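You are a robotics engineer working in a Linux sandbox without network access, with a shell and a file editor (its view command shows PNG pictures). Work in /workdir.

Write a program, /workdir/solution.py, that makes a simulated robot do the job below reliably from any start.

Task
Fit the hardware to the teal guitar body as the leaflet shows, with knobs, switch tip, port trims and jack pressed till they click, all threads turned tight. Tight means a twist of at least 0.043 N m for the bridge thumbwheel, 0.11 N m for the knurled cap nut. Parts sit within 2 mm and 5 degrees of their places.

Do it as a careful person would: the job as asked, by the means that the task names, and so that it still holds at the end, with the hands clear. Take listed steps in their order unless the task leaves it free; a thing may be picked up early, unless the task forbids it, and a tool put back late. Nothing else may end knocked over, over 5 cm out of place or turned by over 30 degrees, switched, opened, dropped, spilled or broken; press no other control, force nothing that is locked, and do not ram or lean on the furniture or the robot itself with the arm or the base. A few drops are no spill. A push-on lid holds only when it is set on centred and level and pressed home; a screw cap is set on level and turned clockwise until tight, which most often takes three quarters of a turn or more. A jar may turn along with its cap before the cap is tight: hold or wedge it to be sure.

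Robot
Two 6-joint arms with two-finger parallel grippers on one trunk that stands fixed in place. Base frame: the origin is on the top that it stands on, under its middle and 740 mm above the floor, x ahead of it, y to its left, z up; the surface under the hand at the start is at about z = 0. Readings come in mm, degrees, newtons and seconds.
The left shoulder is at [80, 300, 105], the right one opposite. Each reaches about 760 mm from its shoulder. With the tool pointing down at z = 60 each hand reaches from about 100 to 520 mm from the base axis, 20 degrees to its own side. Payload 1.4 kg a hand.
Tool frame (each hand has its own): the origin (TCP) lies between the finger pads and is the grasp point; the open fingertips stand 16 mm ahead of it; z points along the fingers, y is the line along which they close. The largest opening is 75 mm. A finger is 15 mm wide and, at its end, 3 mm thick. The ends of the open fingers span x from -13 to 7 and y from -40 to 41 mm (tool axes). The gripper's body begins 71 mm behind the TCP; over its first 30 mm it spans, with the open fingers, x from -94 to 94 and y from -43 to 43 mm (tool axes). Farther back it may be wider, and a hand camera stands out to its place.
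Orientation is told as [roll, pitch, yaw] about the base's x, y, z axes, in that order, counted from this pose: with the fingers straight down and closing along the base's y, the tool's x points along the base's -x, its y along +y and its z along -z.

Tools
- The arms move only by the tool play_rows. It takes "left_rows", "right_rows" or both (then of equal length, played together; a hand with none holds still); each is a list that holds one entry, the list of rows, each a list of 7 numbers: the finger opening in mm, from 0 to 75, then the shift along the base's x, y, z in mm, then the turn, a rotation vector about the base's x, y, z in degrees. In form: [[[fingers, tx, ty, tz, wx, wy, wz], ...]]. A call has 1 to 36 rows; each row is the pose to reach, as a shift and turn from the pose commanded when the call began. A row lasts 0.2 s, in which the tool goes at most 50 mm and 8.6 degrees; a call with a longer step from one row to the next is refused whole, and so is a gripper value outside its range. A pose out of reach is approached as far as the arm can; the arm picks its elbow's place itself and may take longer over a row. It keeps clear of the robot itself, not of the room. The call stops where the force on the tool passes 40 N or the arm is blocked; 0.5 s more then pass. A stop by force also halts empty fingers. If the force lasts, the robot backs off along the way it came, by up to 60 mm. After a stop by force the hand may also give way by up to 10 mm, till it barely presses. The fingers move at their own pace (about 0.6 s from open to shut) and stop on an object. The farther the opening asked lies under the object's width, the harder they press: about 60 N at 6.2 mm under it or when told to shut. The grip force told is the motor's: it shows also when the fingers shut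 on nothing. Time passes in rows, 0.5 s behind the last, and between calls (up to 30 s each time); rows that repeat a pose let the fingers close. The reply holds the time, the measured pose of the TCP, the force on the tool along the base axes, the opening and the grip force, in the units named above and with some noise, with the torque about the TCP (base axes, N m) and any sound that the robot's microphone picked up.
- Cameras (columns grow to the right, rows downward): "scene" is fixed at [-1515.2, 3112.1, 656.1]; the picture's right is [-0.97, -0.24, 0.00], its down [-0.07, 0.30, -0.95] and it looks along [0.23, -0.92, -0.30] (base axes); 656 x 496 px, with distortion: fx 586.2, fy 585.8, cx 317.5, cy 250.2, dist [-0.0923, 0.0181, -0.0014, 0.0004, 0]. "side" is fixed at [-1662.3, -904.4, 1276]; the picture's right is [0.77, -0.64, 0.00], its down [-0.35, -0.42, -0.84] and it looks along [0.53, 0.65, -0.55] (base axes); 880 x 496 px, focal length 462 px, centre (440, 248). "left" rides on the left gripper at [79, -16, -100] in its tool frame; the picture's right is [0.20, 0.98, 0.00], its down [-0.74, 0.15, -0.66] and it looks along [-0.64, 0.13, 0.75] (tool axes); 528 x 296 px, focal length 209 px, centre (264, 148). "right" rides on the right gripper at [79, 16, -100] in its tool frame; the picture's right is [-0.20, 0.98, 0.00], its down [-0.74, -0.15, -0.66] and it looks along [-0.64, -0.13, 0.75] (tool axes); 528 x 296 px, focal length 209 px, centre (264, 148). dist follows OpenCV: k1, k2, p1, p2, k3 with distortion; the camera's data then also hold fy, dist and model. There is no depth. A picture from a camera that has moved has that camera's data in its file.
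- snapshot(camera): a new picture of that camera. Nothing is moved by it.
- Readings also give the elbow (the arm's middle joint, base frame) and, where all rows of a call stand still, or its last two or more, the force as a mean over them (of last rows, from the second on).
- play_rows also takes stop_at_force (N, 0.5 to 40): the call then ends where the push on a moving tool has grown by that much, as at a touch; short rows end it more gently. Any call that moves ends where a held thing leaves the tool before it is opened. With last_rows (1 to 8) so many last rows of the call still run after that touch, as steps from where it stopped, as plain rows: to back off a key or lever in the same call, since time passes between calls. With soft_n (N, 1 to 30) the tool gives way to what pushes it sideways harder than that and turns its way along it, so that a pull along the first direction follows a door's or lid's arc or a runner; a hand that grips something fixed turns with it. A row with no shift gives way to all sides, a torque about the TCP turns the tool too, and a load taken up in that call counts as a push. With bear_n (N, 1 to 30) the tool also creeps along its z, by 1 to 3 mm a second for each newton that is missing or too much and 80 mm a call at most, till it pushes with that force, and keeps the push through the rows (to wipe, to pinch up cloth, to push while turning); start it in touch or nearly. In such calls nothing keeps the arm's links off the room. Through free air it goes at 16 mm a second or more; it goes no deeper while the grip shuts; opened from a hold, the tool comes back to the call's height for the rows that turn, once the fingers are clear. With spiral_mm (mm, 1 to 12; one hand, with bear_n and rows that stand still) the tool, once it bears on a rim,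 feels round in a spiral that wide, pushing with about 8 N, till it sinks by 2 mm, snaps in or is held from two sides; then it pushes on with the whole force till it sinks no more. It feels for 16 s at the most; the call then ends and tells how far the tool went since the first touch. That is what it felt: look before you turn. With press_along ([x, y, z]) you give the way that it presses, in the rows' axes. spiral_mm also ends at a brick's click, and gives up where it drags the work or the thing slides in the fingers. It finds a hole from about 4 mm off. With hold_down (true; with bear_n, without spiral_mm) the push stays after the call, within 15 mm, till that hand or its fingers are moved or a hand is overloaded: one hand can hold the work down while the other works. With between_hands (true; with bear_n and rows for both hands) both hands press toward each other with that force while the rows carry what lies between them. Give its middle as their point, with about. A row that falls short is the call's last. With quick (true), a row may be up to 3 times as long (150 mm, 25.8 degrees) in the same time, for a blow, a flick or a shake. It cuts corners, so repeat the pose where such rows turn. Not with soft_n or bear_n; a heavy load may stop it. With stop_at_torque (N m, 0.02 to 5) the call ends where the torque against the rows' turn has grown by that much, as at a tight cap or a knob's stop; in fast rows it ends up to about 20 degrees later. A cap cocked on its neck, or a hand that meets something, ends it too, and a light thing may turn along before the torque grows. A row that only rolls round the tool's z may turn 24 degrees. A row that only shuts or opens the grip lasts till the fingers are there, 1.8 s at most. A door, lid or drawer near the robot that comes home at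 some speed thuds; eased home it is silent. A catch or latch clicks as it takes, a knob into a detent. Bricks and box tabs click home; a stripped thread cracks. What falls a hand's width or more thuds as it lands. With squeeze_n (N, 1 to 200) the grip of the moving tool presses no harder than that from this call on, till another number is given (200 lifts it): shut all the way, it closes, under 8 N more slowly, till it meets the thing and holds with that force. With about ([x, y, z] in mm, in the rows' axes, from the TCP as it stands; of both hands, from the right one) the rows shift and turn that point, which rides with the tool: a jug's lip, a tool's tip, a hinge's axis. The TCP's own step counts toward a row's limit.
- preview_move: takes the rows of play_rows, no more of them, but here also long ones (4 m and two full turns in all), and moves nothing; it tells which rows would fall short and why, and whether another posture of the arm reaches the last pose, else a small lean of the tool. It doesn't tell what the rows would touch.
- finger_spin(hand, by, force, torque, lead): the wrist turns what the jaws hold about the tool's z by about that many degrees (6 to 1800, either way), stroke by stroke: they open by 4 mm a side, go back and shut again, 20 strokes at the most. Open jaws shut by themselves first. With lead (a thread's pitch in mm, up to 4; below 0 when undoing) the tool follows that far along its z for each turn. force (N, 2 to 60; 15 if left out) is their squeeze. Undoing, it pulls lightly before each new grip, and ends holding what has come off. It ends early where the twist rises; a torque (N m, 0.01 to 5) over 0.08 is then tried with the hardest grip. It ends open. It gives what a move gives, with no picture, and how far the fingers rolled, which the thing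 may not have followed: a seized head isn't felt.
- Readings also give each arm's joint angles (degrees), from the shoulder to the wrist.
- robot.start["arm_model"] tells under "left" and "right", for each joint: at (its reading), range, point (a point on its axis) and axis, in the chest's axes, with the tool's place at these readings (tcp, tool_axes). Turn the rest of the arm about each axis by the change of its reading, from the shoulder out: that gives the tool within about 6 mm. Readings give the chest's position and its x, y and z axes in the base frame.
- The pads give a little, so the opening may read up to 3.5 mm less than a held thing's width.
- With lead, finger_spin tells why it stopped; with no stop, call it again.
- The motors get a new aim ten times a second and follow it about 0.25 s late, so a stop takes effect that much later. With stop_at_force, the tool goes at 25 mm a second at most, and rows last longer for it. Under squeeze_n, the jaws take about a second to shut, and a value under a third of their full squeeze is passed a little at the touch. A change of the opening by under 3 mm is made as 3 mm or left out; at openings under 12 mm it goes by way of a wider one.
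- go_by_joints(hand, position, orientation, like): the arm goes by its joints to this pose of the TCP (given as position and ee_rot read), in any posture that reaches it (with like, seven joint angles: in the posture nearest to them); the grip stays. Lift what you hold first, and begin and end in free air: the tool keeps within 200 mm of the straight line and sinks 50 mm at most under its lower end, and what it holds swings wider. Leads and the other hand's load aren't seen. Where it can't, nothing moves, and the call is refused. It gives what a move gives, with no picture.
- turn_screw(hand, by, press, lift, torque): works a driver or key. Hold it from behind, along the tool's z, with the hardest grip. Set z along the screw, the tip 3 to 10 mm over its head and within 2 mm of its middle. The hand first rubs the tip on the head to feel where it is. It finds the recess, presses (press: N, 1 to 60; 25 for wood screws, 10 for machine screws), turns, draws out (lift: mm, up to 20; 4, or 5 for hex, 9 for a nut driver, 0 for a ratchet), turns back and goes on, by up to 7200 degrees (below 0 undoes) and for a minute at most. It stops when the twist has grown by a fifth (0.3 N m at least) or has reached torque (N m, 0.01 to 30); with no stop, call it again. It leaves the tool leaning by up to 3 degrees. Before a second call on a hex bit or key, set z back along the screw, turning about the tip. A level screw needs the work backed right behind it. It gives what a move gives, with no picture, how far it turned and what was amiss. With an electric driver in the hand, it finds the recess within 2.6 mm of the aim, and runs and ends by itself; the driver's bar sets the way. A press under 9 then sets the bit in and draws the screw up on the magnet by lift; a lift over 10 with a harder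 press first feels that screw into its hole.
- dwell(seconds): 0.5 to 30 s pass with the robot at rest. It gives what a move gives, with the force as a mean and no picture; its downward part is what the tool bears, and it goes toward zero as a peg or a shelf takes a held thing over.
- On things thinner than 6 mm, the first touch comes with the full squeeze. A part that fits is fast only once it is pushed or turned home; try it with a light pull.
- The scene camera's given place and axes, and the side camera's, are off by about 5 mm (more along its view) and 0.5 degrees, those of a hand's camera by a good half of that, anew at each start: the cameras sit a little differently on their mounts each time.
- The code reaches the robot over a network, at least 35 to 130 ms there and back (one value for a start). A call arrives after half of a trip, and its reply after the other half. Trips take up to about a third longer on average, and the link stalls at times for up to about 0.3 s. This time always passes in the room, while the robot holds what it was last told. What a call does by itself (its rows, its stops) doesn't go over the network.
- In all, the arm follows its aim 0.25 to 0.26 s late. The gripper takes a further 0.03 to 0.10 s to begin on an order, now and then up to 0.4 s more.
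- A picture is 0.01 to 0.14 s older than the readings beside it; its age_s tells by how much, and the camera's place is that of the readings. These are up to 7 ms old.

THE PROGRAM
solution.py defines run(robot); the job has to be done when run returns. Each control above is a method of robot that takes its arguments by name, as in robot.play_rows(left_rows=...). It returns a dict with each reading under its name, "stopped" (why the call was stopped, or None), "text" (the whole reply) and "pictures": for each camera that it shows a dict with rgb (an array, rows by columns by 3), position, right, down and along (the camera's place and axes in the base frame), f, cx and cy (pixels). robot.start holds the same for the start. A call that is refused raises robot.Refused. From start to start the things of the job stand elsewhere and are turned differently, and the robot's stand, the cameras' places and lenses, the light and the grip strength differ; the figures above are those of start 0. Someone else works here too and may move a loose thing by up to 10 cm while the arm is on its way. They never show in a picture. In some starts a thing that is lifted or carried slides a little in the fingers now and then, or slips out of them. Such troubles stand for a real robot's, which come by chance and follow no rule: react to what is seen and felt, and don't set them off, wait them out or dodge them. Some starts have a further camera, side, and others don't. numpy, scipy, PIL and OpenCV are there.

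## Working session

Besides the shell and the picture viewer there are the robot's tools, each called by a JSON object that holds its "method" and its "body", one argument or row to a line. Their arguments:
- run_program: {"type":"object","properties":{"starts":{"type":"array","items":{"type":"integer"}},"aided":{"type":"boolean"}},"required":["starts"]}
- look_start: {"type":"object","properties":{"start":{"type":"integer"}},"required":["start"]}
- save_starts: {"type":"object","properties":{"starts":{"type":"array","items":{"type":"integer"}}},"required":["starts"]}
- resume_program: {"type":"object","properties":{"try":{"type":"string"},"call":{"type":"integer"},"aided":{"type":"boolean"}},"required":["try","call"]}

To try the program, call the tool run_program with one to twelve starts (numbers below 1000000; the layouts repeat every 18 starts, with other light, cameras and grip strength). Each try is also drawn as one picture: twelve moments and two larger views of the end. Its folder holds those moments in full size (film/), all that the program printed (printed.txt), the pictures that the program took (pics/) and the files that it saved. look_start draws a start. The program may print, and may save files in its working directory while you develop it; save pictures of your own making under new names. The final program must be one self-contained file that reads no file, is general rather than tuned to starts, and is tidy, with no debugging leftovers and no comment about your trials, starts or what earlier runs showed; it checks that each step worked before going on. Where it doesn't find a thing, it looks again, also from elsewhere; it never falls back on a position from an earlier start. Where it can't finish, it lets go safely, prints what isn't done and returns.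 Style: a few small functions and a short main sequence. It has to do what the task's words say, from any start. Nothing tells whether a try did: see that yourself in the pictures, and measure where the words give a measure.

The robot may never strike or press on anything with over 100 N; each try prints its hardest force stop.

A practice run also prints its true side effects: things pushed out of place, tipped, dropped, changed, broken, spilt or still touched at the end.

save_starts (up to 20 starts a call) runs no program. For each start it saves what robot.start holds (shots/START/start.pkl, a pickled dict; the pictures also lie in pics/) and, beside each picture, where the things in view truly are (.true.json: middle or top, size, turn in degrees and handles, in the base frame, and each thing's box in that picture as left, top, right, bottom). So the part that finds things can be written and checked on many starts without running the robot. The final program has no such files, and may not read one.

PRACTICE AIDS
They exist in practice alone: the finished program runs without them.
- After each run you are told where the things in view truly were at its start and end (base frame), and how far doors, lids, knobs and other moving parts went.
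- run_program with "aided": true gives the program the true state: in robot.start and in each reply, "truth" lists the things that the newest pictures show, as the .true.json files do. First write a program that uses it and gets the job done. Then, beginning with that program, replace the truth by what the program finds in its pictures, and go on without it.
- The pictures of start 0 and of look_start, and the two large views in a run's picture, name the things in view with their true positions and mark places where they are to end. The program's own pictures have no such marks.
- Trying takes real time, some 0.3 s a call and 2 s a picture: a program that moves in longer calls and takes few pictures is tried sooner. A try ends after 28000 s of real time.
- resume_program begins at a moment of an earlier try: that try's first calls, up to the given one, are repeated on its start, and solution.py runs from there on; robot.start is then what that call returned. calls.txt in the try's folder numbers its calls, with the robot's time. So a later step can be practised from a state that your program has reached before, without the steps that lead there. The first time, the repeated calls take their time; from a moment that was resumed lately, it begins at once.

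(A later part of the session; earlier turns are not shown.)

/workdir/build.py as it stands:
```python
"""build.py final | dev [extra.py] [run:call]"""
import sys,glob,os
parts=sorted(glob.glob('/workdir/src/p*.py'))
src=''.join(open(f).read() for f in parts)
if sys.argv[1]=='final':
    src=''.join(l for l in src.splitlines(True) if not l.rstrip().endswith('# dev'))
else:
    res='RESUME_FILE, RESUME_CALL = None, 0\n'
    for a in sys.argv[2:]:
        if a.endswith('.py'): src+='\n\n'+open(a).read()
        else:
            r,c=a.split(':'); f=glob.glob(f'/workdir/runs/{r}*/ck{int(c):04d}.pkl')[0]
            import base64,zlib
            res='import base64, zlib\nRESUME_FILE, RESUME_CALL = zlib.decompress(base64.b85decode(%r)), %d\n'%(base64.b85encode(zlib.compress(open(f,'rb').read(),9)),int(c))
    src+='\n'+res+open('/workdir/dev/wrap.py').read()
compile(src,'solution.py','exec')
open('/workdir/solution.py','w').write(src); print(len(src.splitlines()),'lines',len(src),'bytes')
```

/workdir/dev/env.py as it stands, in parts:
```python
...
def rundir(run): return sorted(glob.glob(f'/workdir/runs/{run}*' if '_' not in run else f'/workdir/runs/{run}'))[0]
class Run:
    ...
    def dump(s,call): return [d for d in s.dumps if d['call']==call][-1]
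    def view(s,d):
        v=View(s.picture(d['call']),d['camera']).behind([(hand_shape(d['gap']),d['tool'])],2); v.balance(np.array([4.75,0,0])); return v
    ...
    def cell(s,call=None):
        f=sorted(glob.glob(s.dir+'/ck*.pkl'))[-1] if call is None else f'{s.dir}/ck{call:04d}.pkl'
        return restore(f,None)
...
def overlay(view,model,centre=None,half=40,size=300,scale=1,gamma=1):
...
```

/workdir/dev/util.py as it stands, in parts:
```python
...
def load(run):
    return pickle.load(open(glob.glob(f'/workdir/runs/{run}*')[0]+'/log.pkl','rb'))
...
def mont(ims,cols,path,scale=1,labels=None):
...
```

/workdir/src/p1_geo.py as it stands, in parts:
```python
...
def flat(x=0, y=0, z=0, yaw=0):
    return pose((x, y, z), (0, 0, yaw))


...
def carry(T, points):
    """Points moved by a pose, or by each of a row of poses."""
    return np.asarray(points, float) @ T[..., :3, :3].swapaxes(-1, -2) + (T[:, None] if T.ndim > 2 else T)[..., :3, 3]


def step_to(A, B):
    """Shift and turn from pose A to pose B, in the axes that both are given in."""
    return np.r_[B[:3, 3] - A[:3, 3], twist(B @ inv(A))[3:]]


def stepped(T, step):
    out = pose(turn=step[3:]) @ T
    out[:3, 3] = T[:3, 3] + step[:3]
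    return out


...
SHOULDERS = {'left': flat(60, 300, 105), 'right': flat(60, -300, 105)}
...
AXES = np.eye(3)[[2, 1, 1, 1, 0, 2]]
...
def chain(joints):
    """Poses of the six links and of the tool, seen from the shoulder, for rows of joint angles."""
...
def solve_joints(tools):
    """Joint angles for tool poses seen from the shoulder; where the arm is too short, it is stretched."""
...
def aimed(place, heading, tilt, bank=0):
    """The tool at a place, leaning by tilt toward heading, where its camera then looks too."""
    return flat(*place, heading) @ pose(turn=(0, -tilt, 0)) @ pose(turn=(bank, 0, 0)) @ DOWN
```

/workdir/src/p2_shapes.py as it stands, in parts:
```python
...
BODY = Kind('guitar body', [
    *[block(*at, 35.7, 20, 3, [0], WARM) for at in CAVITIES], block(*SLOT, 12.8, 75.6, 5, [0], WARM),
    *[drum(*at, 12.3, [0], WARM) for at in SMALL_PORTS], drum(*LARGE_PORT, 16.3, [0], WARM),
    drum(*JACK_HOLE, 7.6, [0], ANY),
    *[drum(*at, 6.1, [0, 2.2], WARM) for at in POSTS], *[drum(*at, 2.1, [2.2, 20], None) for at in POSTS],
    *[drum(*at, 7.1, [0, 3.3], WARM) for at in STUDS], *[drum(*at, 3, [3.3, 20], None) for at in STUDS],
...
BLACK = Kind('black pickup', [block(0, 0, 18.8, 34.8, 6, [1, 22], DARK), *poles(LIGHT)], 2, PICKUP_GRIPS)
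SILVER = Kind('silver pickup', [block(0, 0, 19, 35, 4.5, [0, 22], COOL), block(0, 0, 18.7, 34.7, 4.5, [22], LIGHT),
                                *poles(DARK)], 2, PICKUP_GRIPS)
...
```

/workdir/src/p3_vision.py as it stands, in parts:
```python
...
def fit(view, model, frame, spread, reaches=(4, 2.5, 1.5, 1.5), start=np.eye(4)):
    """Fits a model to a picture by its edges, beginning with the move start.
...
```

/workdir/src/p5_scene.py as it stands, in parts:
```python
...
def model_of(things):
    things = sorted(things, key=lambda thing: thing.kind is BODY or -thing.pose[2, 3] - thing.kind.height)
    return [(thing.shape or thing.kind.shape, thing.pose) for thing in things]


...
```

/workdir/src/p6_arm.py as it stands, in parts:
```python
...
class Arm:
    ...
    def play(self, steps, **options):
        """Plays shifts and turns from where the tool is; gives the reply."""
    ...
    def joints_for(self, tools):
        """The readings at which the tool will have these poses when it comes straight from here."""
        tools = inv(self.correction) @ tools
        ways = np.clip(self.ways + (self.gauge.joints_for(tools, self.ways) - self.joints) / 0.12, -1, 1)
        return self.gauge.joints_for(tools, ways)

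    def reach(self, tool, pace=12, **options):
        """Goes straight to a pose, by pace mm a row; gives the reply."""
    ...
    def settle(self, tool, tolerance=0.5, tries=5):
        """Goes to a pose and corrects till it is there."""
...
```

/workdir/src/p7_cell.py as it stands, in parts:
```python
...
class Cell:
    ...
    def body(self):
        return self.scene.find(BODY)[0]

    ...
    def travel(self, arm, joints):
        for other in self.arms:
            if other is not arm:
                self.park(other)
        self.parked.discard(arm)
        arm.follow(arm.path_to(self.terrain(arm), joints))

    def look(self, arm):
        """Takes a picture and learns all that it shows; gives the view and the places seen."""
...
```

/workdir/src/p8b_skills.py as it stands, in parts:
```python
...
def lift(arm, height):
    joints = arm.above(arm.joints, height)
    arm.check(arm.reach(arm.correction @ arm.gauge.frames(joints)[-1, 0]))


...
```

```bash
cd /workdir/dev; python3 - <<'EOF'
from env import *
R=Run('013_start3'); ims=[]
for c in (153,155,165,168):
    d=R.dump(c); v=R.view(d); B=[T for n,T,_,_ in d['things'] if n=='guitar body'][0]
    for at in ((-37,45,10),(-42,100,10)): ims.append(overlay(v,None,carry(B,at),20,300))
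for c in (188,199,222,241,244,255,278,326):
    d=R.dump(c); v=R.view(d)
    ims.append(overlay(v,None,carry(d['tool'],(0,0,35)),40,300))
mont(ims,4,'../tmp/a.png')
EOF
```

```text
(no output)
```

View /workdir/tmp/a.png

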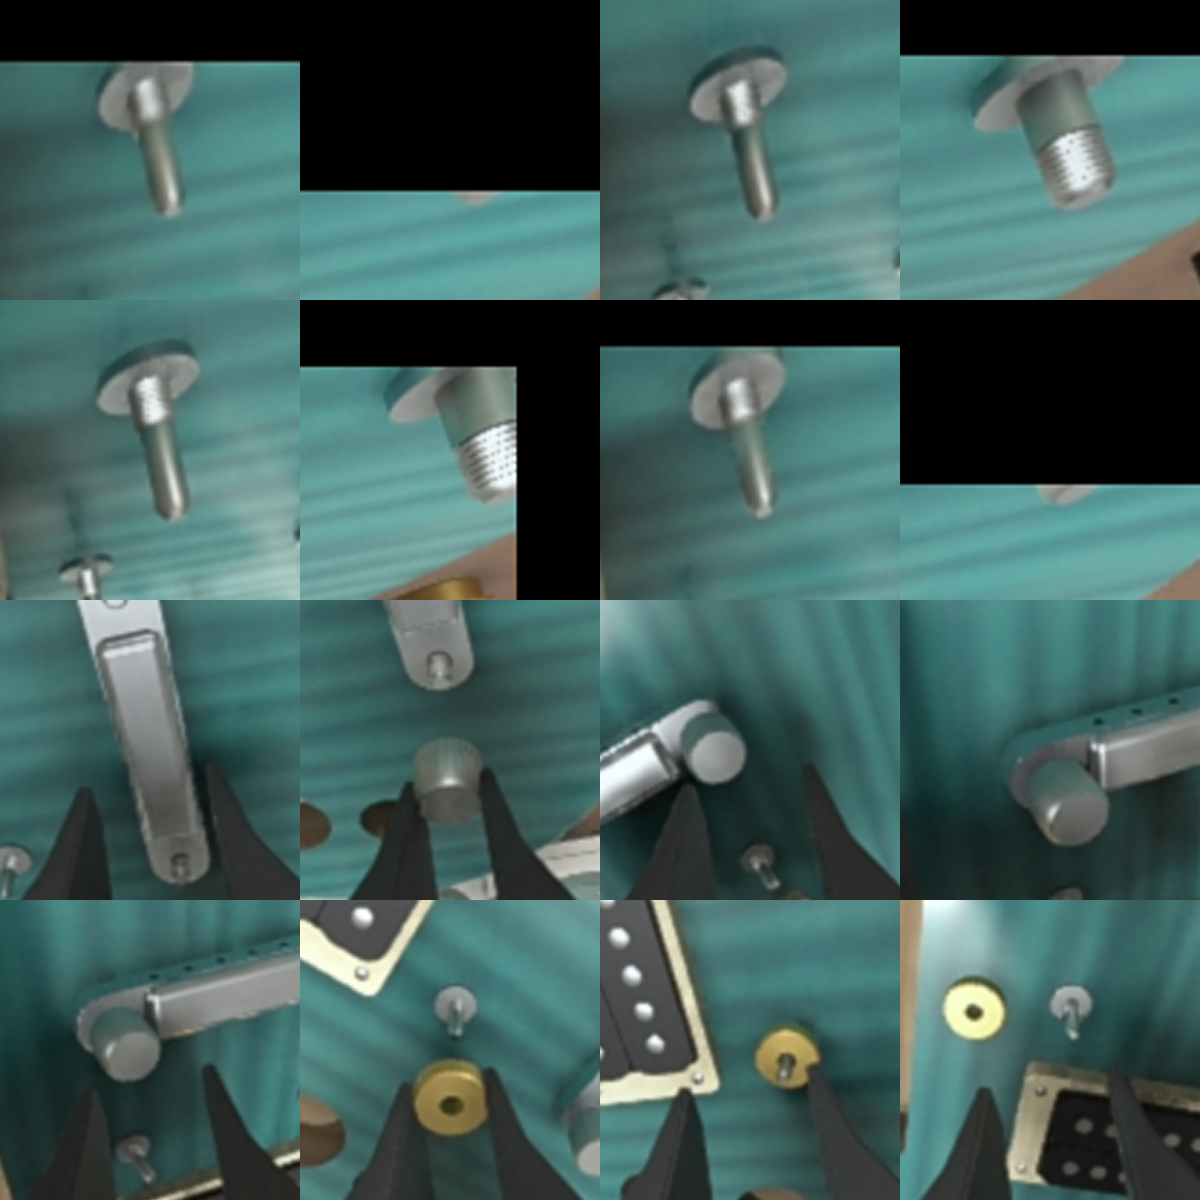

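```bash
cd /workdir; cat > dev/x3.py <<'EOF'
def resumed(cell):
    arm = cell.arms[1]; rng = np.random.default_rng(1); rec = []
    cell.scene.things = [t for t in cell.scene.things if t.rest or t.kind in (BODY, BLACK, SILVER)]
    for p, (at, heading, tilt) in enumerate((((70, -40), 0, 0), ((-75, -60), 70, 0), ((100, -70), 0, 25))):
        home = aimed(carry(cell.body.pose, (*at, 0)), heading, tilt) @ flat(-min(tilt / 4, 6), 0, -16)
        arm.opening = 0
        cell.travel(arm, arm.gauge.joints_for(flat(z=40) @ home)[0]); cell.look(arm)
        arm.reach(flat(z=3) @ home); arm.settle(flat(z=3) @ home, 1)
        cmd = arm.reading; last = np.zeros(6)
        offs = [np.zeros(6)] + [np.array([0, 0, -z, 0, 0, 0.]) for z in (1.5, 3, 4.5, 6, 7.5)]
        offs += [np.r_[rng.normal(size=2) * 1.5, -7.5, rng.normal(size=3) * 0.7] for _ in range(14)]
        offs += [np.array([0, 0, -z, 0, 0, 0.]) for z in (7.5, 9, 10.5, 7, 4, 2, 0)]
        for k, off in enumerate(offs):
            new = stepped(home * 0 + cmd, off); step = step_to(stepped(cmd, last), new); last = off
            r = arm.play([step / 2, step, step, step])
            seen = None
            if k < 6 or k > 19:
                view = arm.view(); m = fit(view, model_of([cell.body]), flat(*home[:3, 3]), (3, 3, 2, 0.5, 0.5, 0.5), (5, 3, 2, 1.5, 1.5)); seen = inv(m.move) @ arm.tool
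            rec.append(dict(p=p, off=off, cmd=new, reading=arm.reading, tool=arm.tool, seen=seen, home=home, force=arm.force, moment=r['right_moment'], stopped=r['stopped']))
        lift(arm, 40)
    _pk.dump(rec, open('rec.pkl', 'wb'))
EOF
python3 build.py dev dev/x3.py 013_start3:124
```

```text
1689 lines 210143 bytes
```

{"method": "resume_program", "body": {
  "try": "013_start3",
  "call": 124
}}

```text
start 3: the program ran to its end; ended at 361 s after 135 calls; force stops 0; side effects: none; picture: runs/014_start3/film.png
truly, at the start (base frame, mm): open black pickup middle [160.0, -724.0, 12.0], turned 75.0 degrees; covered silver pickup middle [392.0, -541.0, 12.0], turned -177.0 degrees; pickup ring middle [196.0, -561.0, 4.0], turned -118.0 degrees; pickup ring middle [559.0, -597.0, 4.0], turned -76.0 degrees; gold bridge middle [291.0, -92.0, 6.0], turned 90.0 degrees; silver tailpiece middle [133.0, 73.0, 6.0], turned 129.0 degrees; control panel middle [363.0, -23.0, 18.0], turned 5.0 degrees; black knob middle [285.0, 168.0, 9.0], turned 126.0 degrees; black knob middle [415.0, 193.0, 9.0], turned 16.0 degrees; black knob middle [112.0, -19.0, 9.0], turned -145.0 degrees; black knob middle [483.0, 6.0, 9.0], turned 170.0 degrees; bridge thumbwheel middle [265.0, -705.0, 23.0], turned -90.0 degrees; knurled cap nut middle [345.0, -705.0, 27.0], turned -90.0 degrees; bridge thumbwheel middle [305.0, -705.0, 23.0], turned -90.0 degrees; knurled cap nut middle [385.0, -705.0, 27.0], turned -90.0 degrees; jack socket middle [222.0, -655.0, 10.0], turned -70.0 degrees
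truly, at the end (base frame, mm): open black pickup middle [352.0, -288.0, 40.0], turned 90.0 degrees; covered silver pickup middle [352.0, -372.0, 40.0], turned -90.0 degrees; pickup ring middle [196.0, -561.0, 4.0], turned -118.0 degrees; pickup ring middle [559.0, -597.0, 4.0], turned -76.0 degrees; gold bridge middle [291.0, -92.0, 6.0], turned 90.0 degrees; silver tailpiece middle [133.0, 73.0, 6.0], turned 129.0 degrees; control panel middle [363.0, -23.0, 18.0], turned 5.0 degrees; black knob middle [285.0, 168.0, 9.0], turned 126.0 degrees; black knob middle [415.0, 193.0, 9.0], turned 16.0 degrees; black knob middle [112.0, -19.0, 9.0], turned -145.0 degrees; black knob middle [483.0, 6.0, 9.0], turned 170.0 degrees; bridge thumbwheel middle [265.0, -705.0, 23.0], turned -90.0 degrees; bridge thumbwheel middle [305.0, -705.0, 23.0], turned -90.0 degrees; jack socket middle [222.0, -655.0, 10.0], turned -70.0 degrees; small port trim middle [410.0, 52.0, 8.0], turned -152.0 degrees; large port trim middle [561.0, 15.0, 8.0], turned -112.0 degrees
```

```bash
cd /workdir/dev; cat > t9.py <<'EOF'
from env import *
rec=pickle.load(open(rundir(sys.argv[1])+'/rec.pkl','rb')); S=SHOULDERS['right']
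def jac(q):
    f=S@np.array(chain(q))[:,0]; p=f[-1][:3,3]
    ax=np.array([f[j][:3,:3]@AXES[j] for j in range(6)])
    return np.vstack([np.cross(ax,p-f[:6,:3,3]).T/1000,ax.T])
D=[];T=[];P=[]
for r in rec:
    q=solve_joints(inv(S)@r['reading']); qc=solve_joints(inv(S)@r['cmd'])
    D.append(q-qc);T.append(jac(q).T@np.r_[r['force'],r['moment']]);P.append(r['p'])
D,T,P=map(np.array,(D,T,P))
for j in range(6):
    A=np.c_[T[:,j],np.eye(3)[P]]; c=np.linalg.lstsq(A,D[:,j],rcond=None)[0]
    A2=np.c_[D[:,j],np.eye(3)[P]]; c2=np.linalg.lstsq(A2,T[:,j],rcond=None)[0]
    print(j,'deg/Nm %.3f inv %.3f'%(c[0],1/c2[0]),'res',(D[:,j]-A@c).std().round(3),'of',D[:,j].std().round(3),'tau sd %.2f'%T[:,j].std(),c[1:])
for r in rec:
    if r['seen'] is not None and r['p']!=1: print(r['p'],r['off'][2],'read',step_to(r['home'],r['tool']),'seen',step_to(r['home'],r['seen']),r['force'],r['moment'])
EOF
python3 t9.py 014
```

```text
0 deg/Nm 0.093 inv 1.701 res 0.099 of 0.118 tau sd 0.33 [-0.01 -0.18 -0.01]
1 deg/Nm 0.105 inv 0.287 res 0.179 of 0.3 tau sd 1.32 [ 0.23 -0.29 -0.13]
2 deg/Nm 0.137 inv 0.311 res 0.197 of 0.329 tau sd 1.34 [-0.32  0.23 -0.12]
3 deg/Nm -0.087 inv -10.868 res 0.396 of 0.417 tau sd 0.41 [0.58 0.32 0.32]
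4 deg/Nm 0.320 inv 20.900 res 0.267 of 0.289 tau sd 0.10 [-0.12  0.06  0.13]
5 deg/Nm 0.425 inv 48.469 res 0.203 of 0.264 tau sd 0.05 [ 0.01  0.34 -0.06]
0 0.0 read [ 0.26  0.51  2.74 -0.15 -0.05 -0.26] seen [ 0.86 -0.89  3.56  0.19  0.65  0.06] [0.3 0.  0.7] [0.0, 0.0, 0.03]
0 -1.5 read [-0.03  0.49  1.12 -0.15  0.05 -0.25] seen [ 0.56 -0.8   1.91  0.19  0.73  0.07] [1.1 0.2 0.9] [0.06, 0.03, 0.03]
0 -3.0 read [ 0.59  0.27 -0.48 -0.15  0.05 -0.3 ] seen [ 1.17 -0.72 -0.48 -0.1  -0.69  0.19] [-3.1 -0.9 -0.5] [0.02, -0.04, 0.01]
0 -4.5 read [ 0.49  0.44 -0.97 -0.16 -0.15 -0.26] seen [ 0.9  -0.7  -0.66 -0.13 -0.88  0.16] [ 4.1 -1.3  5.1] [0.05, 0.01, -0.02]
0 -6.0 read [ 0.49  0.48 -1.07 -0.16 -0.15 -0.26] seen [ 0.87 -0.71 -0.64 -0.13 -0.87  0.16] [2.8 0.1 5.2] [0.02, 0.0, -0.02]
0 -7.5 read [ 0.52  0.48 -1.23 -0.16 -0.06 -0.26] seen [ 0.88 -0.7  -0.66 -0.12 -0.87  0.16] [ 3.8 -0.9  9.8] [0.02, 0.01, 0.02]
0 -7.5 read [ 0.38  0.43 -1.43 -0.36 -0.05 -0.03] seen [ 0.85 -0.64 -0.72 -0.26 -0.84  0.48] [ 1.4 -0.6  7.7] [0.0, 0.03, 0.01]
0 -9.0 read [ 0.26  0.39 -1.67 -0.36 -0.05 -0.03] seen [ 0.79 -0.65 -0.59 -0.33 -0.85  0.48] [ 3.5  0.4 10.3] [0.02, 0.02, 0.01]
0 -10.5 read [ 0.14  0.4  -2.01 -0.36 -0.04 -0.03] seen [ 0.9  -0.61 -0.74 -0.3  -0.95  0.49] [ 5.3 -0.8 15.7] [-0.02, -0.01, 0.02]
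0 -7.0 read [ 0.23  0.4  -1.5  -0.37 -0.14 -0.03] seen [ 0.79 -0.62 -0.6  -0.36 -0.99  0.47] [-3.   0.6  6. ] [0.02, -0.07, 0.01]
0 -4.0 read [ 0.28  0.3  -0.86 -0.36  0.05 -0.03] seen [ 0.88 -0.64 -0.55 -0.32 -0.73  0.47] [-4.   0.5  0.7] [-0.01, -0.07, -0.03]
0 -2.0 read [ 0.78  0.09  0.23 -0.36  0.05 -0.01] seen [ 1.46 -0.78  1.04 -0.07  0.72  0.37] [-1.9 -0.9  0.4] [0.01, -0.04, -0.02]
0 0.0 read [ 1.65  0.13  2.22 -0.36  0.05 -0.02] seen [ 2.47 -0.87  2.93  0.    0.66  0.37] [-3.  -0.2 -0.9] [-0.01, -0.01, -0.03]
2 0.0 read [ 0.38 -0.31  2.45  0.2  -0.04 -0.02] seen [ 0.64 -0.12  1.91  0.21 -0.09  0.1 ] [-1.   0.4 -0.6] [0.02, 0.0, 0.0]
2 -1.5 read [ 0.17 -0.39  1.8   0.2  -0.04 -0.02] seen [ 0.75 -0.08  1.34  0.24 -0.09  0.14] [0.5 0.4 0.6] [0.02, 0.03, -0.03]
2 -3.0 read [ 0.29 -0.82  0.99  0.21  0.06 -0.11] seen [ 0.8  -0.47  0.5   0.27 -0.04  0.07] [-0.6  0.3  0.7] [-0.01, 0.0, -0.02]
2 -4.5 read [ 0.01 -0.47 -0.45  0.2  -0.03 -0.06] seen [ 0.58 -0.5  -0.68  0.21 -0.07 -0.03] [ 0.6 -0.4  1.7] [0.0, 0.01, -0.03]
2 -6.0 read [-0.05 -0.73 -0.63  0.21  0.07 -0.12] seen [ 0.87 -0.39 -0.87  0.25 -0.09  0.02] [-1.6  0.8  3.9] [-0.04, 0.05, -0.02]
2 -7.5 read [ 0.05 -0.63 -1.24  0.21 -0.03 -0.04] seen [ 0.73 -0.49 -0.78  0.23 -0.18  0.03] [-1.4  0.6  9.3] [-0.04, -0.03, -0.02]
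2 -7.5 read [ 1.76 -0.21 -1.07  0.88 -0.77 -0.19] seen [ 2.72 -0.5  -0.87  1.08 -1.    0.03] [-3.9 -0.2  5.6] [-0.01, -0.04, 0.01]
2 -9.0 read [ 1.67 -0.23 -1.39  0.88 -0.77 -0.18] seen [ 2.57 -0.55 -0.77  1.04 -1.   -0.  ] [-1.1 -0.1  9.7] [0.01, 0.01, 0.01]
2 -10.5 read [ 1.56  0.12 -1.62  0.79 -0.76 -0.13] seen [ 2.65 -0.48 -0.85  0.92 -1.    0.01] [-1.  -0.6 12.9] [0.03, 0.0, 0.01]
2 -7.0 read [ 1.91 -0.1  -1.06  0.8  -0.67 -0.1 ] seen [ 2.68 -0.5  -0.82  0.94 -0.83  0.02] [-3.9  0.8  5. ] [0.0, -0.07, 0.03]
2 -4.0 read [ 1.87 -0.28 -0.37  0.71 -0.66 -0.16] seen [ 2.43 -0.55 -0.62  0.85 -0.72 -0.02] [-1.5  0.5  0.7] [0.03, -0.05, -0.01]
2 -2.0 read [ 0.99 -1.05  0.77  0.46 -0.34 -0.2 ] seen [ 1.47 -1.37  0.25  0.55 -0.43 -0.1 ] [-0.3 -0.3 -0.3] [0.05, -0.02, 0.02]
2 0.0 read [ 1.05 -0.9   2.87  0.44 -0.53 -0.19] seen [ 1.66 -1.45  2.3   0.51 -0.51 -0.05] [ 0.9 -0.7 -0.1] [0.05, -0.03, 0.05]
```

```bash
cd /workdir && ls -la . src dev && wc -l src/*.py
```

```text
.:
total 252
drwxr-xr-x  9 agent agent   4096 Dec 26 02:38 .
drwxr-xr-x 22 root  root    4096 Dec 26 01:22 ..
-rw-r--r--  1 agent agent    897 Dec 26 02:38 build.py
drwxr-xr-x  2 agent agent   4096 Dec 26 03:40 dev
drwxr-xr-x  2 agent agent   4096 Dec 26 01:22 pics
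drwxr-xr-x 25 agent agent   4096 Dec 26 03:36 runs
drwxr-xr-x 20 agent agent   4096 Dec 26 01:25 shots
-rw-r--r--  1 agent agent 210143 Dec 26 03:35 solution.py
drwxr-xr-x  2 agent agent   4096 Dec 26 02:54 src
drwxr-xr-x  3 agent agent   4096 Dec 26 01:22 start0
drwxr-xr-x  2 agent agent   4096 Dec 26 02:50 tmp

dev:
total 232
drwxr-xr-x 2 agent agent  4096 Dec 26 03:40 .
drwxr-xr-x 9 agent agent  4096 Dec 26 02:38 ..
-rw-r--r-- 1 agent agent  5157 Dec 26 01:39 ba0.py
-rw-r--r-- 1 agent agent  2759 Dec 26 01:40 ba1.py
-rw-r--r-- 1 agent agent  3005 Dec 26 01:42 ba2.py
-rw-r--r-- 1 agent agent  1852 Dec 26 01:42 ba3.py
-rw-r--r-- 1 agent agent  1375 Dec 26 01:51 crops.py
-rw-r--r-- 1 agent agent   966 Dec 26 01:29 e1.py
-rw-r--r-- 1 agent agent  1964 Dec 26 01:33 e2.py
-rw-r--r-- 1 agent agent  3475 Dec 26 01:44 e3.py
-rw-r--r-- 1 agent agent  1522 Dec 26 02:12 e4.py
-rw-r--r-- 1 agent agent   784 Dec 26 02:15 e5.py
-rw-r--r-- 1 agent agent  6654 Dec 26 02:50 env.py
-rw-r--r-- 1 agent agent  2914 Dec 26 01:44 kin0.py
-rw-r--r-- 1 agent agent  2386 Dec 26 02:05 lab.py
-rw-r--r-- 1 agent agent  1415 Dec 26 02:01 layouts.py
-rw-r--r-- 1 agent agent   566 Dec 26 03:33 lg.py
-rw-r--r-- 1 agent agent  4100 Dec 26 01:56 p1_geo.py
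-rw-r--r-- 1 agent agent 11079 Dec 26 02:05 p2_vision.py
-rw-r--r-- 1 agent agent   604 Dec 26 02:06 p3_shapes.py
-rw-r--r-- 1 agent agent  5009 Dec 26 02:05 p4_gauge.py
-rw-r--r-- 1 agent agent   103 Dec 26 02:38 sfit.py
-rw-r--r-- 1 agent agent  3535 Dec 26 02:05 shapefit.py
-rw-r--r-- 1 agent agent   491 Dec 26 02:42 t1.py
-rw-r--r-- 1 agent agent  1305 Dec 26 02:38 t2.py
-rw-r--r-- 1 agent agent   317 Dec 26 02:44 t3.py
-rw-r--r-- 1 agent agent   592 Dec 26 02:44 t4.py
-rw-r--r-- 1 agent agent  1057 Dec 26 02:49 t5.py
-rw-r--r-- 1 agent agent   806 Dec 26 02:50 t6.py
-rw-r--r-- 1 agent agent  1169 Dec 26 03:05 t7.py
-rw-r--r-- 1 agent agent   278 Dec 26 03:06 t8.py
-rw-r--r-- 1 agent agent   991 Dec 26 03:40 t9.py
-rw-r--r-- 1 agent agent  1704 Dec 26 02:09 t_ba.py
-rw-r--r-- 1 agent agent  2250 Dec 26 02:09 t_ba2.py
-rw-r--r-- 1 agent agent  1603 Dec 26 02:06 t_body.py
-rw-r--r-- 1 agent agent  1564 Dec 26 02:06 t_cal.py
-rw-r--r-- 1 agent agent   293 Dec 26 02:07 t_cal2.py
-rw-r--r-- 1 agent agent  1288 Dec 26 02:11 t_fing.py
-rw-r--r-- 1 agent agent  1582 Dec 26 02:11 t_fing2.py
-rw-r--r-- 1 agent agent   203 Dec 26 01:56 t_fingers.py
-rw-r--r-- 1 agent agent   860 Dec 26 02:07 t_parts0.py
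-rw-r--r-- 1 agent agent  3024 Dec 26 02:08 t_parts1.py
-rw-r--r-- 1 agent agent   917 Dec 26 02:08 t_parts2.py
-rw-r--r-- 1 agent agent   690 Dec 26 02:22 t_parts3.py
-rw-r--r-- 1 agent agent   619 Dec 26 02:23 t_parts4.py
-rw-r--r-- 1 agent agent  3000 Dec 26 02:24 t_parts5.py
-rw-r--r-- 1 agent agent  1497 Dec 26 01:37 util.py
-rw-r--r-- 1 agent agent  4115 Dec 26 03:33 wrap.py
-rw-r--r-- 1 agent agent   308 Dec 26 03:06 x1.py
-rw-r--r-- 1 agent agent  1545 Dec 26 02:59 x2.py
-rw-r--r-- 1 agent agent  1558 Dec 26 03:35 x3.py

src:
total 108
drwxr-xr-x 2 agent agent  4096 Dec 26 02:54 .
drwxr-xr-x 9 agent agent  4096 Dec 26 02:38 ..
-rw-r--r-- 1 agent agent  4658 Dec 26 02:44 p1_geo.py
-rw-r--r-- 1 agent agent  8968 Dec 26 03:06 p2_shapes.py
-rw-r--r-- 1 agent agent 11856 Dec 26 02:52 p3_vision.py
-rw-r--r-- 1 agent agent  6957 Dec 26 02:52 p4_gauge.py
-rw-r--r-- 1 agent agent 13166 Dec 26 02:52 p5_scene.py
-rw-r--r-- 1 agent agent  8255 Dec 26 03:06 p6_arm.py
-rw-r--r-- 1 agent agent  6586 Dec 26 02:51 p7_cell.py
-rw-r--r-- 1 agent agent  4354 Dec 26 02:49 p8a_plan.py
-rw-r--r-- 1 agent agent  8778 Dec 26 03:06 p8b_skills.py
-rw-r--r-- 1 agent agent   958 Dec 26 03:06 p9_main.py
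  134 src/p1_geo.py
  168 src/p2_shapes.py
  238 src/p3_vision.py
  141 src/p4_gauge.py
  247 src/p5_scene.py
  174 src/p6_arm.py
  136 src/p7_cell.py
   98 src/p8a_plan.py
  204 src/p8b_skills.py
   21 src/p9_main.py
 1561 total
```

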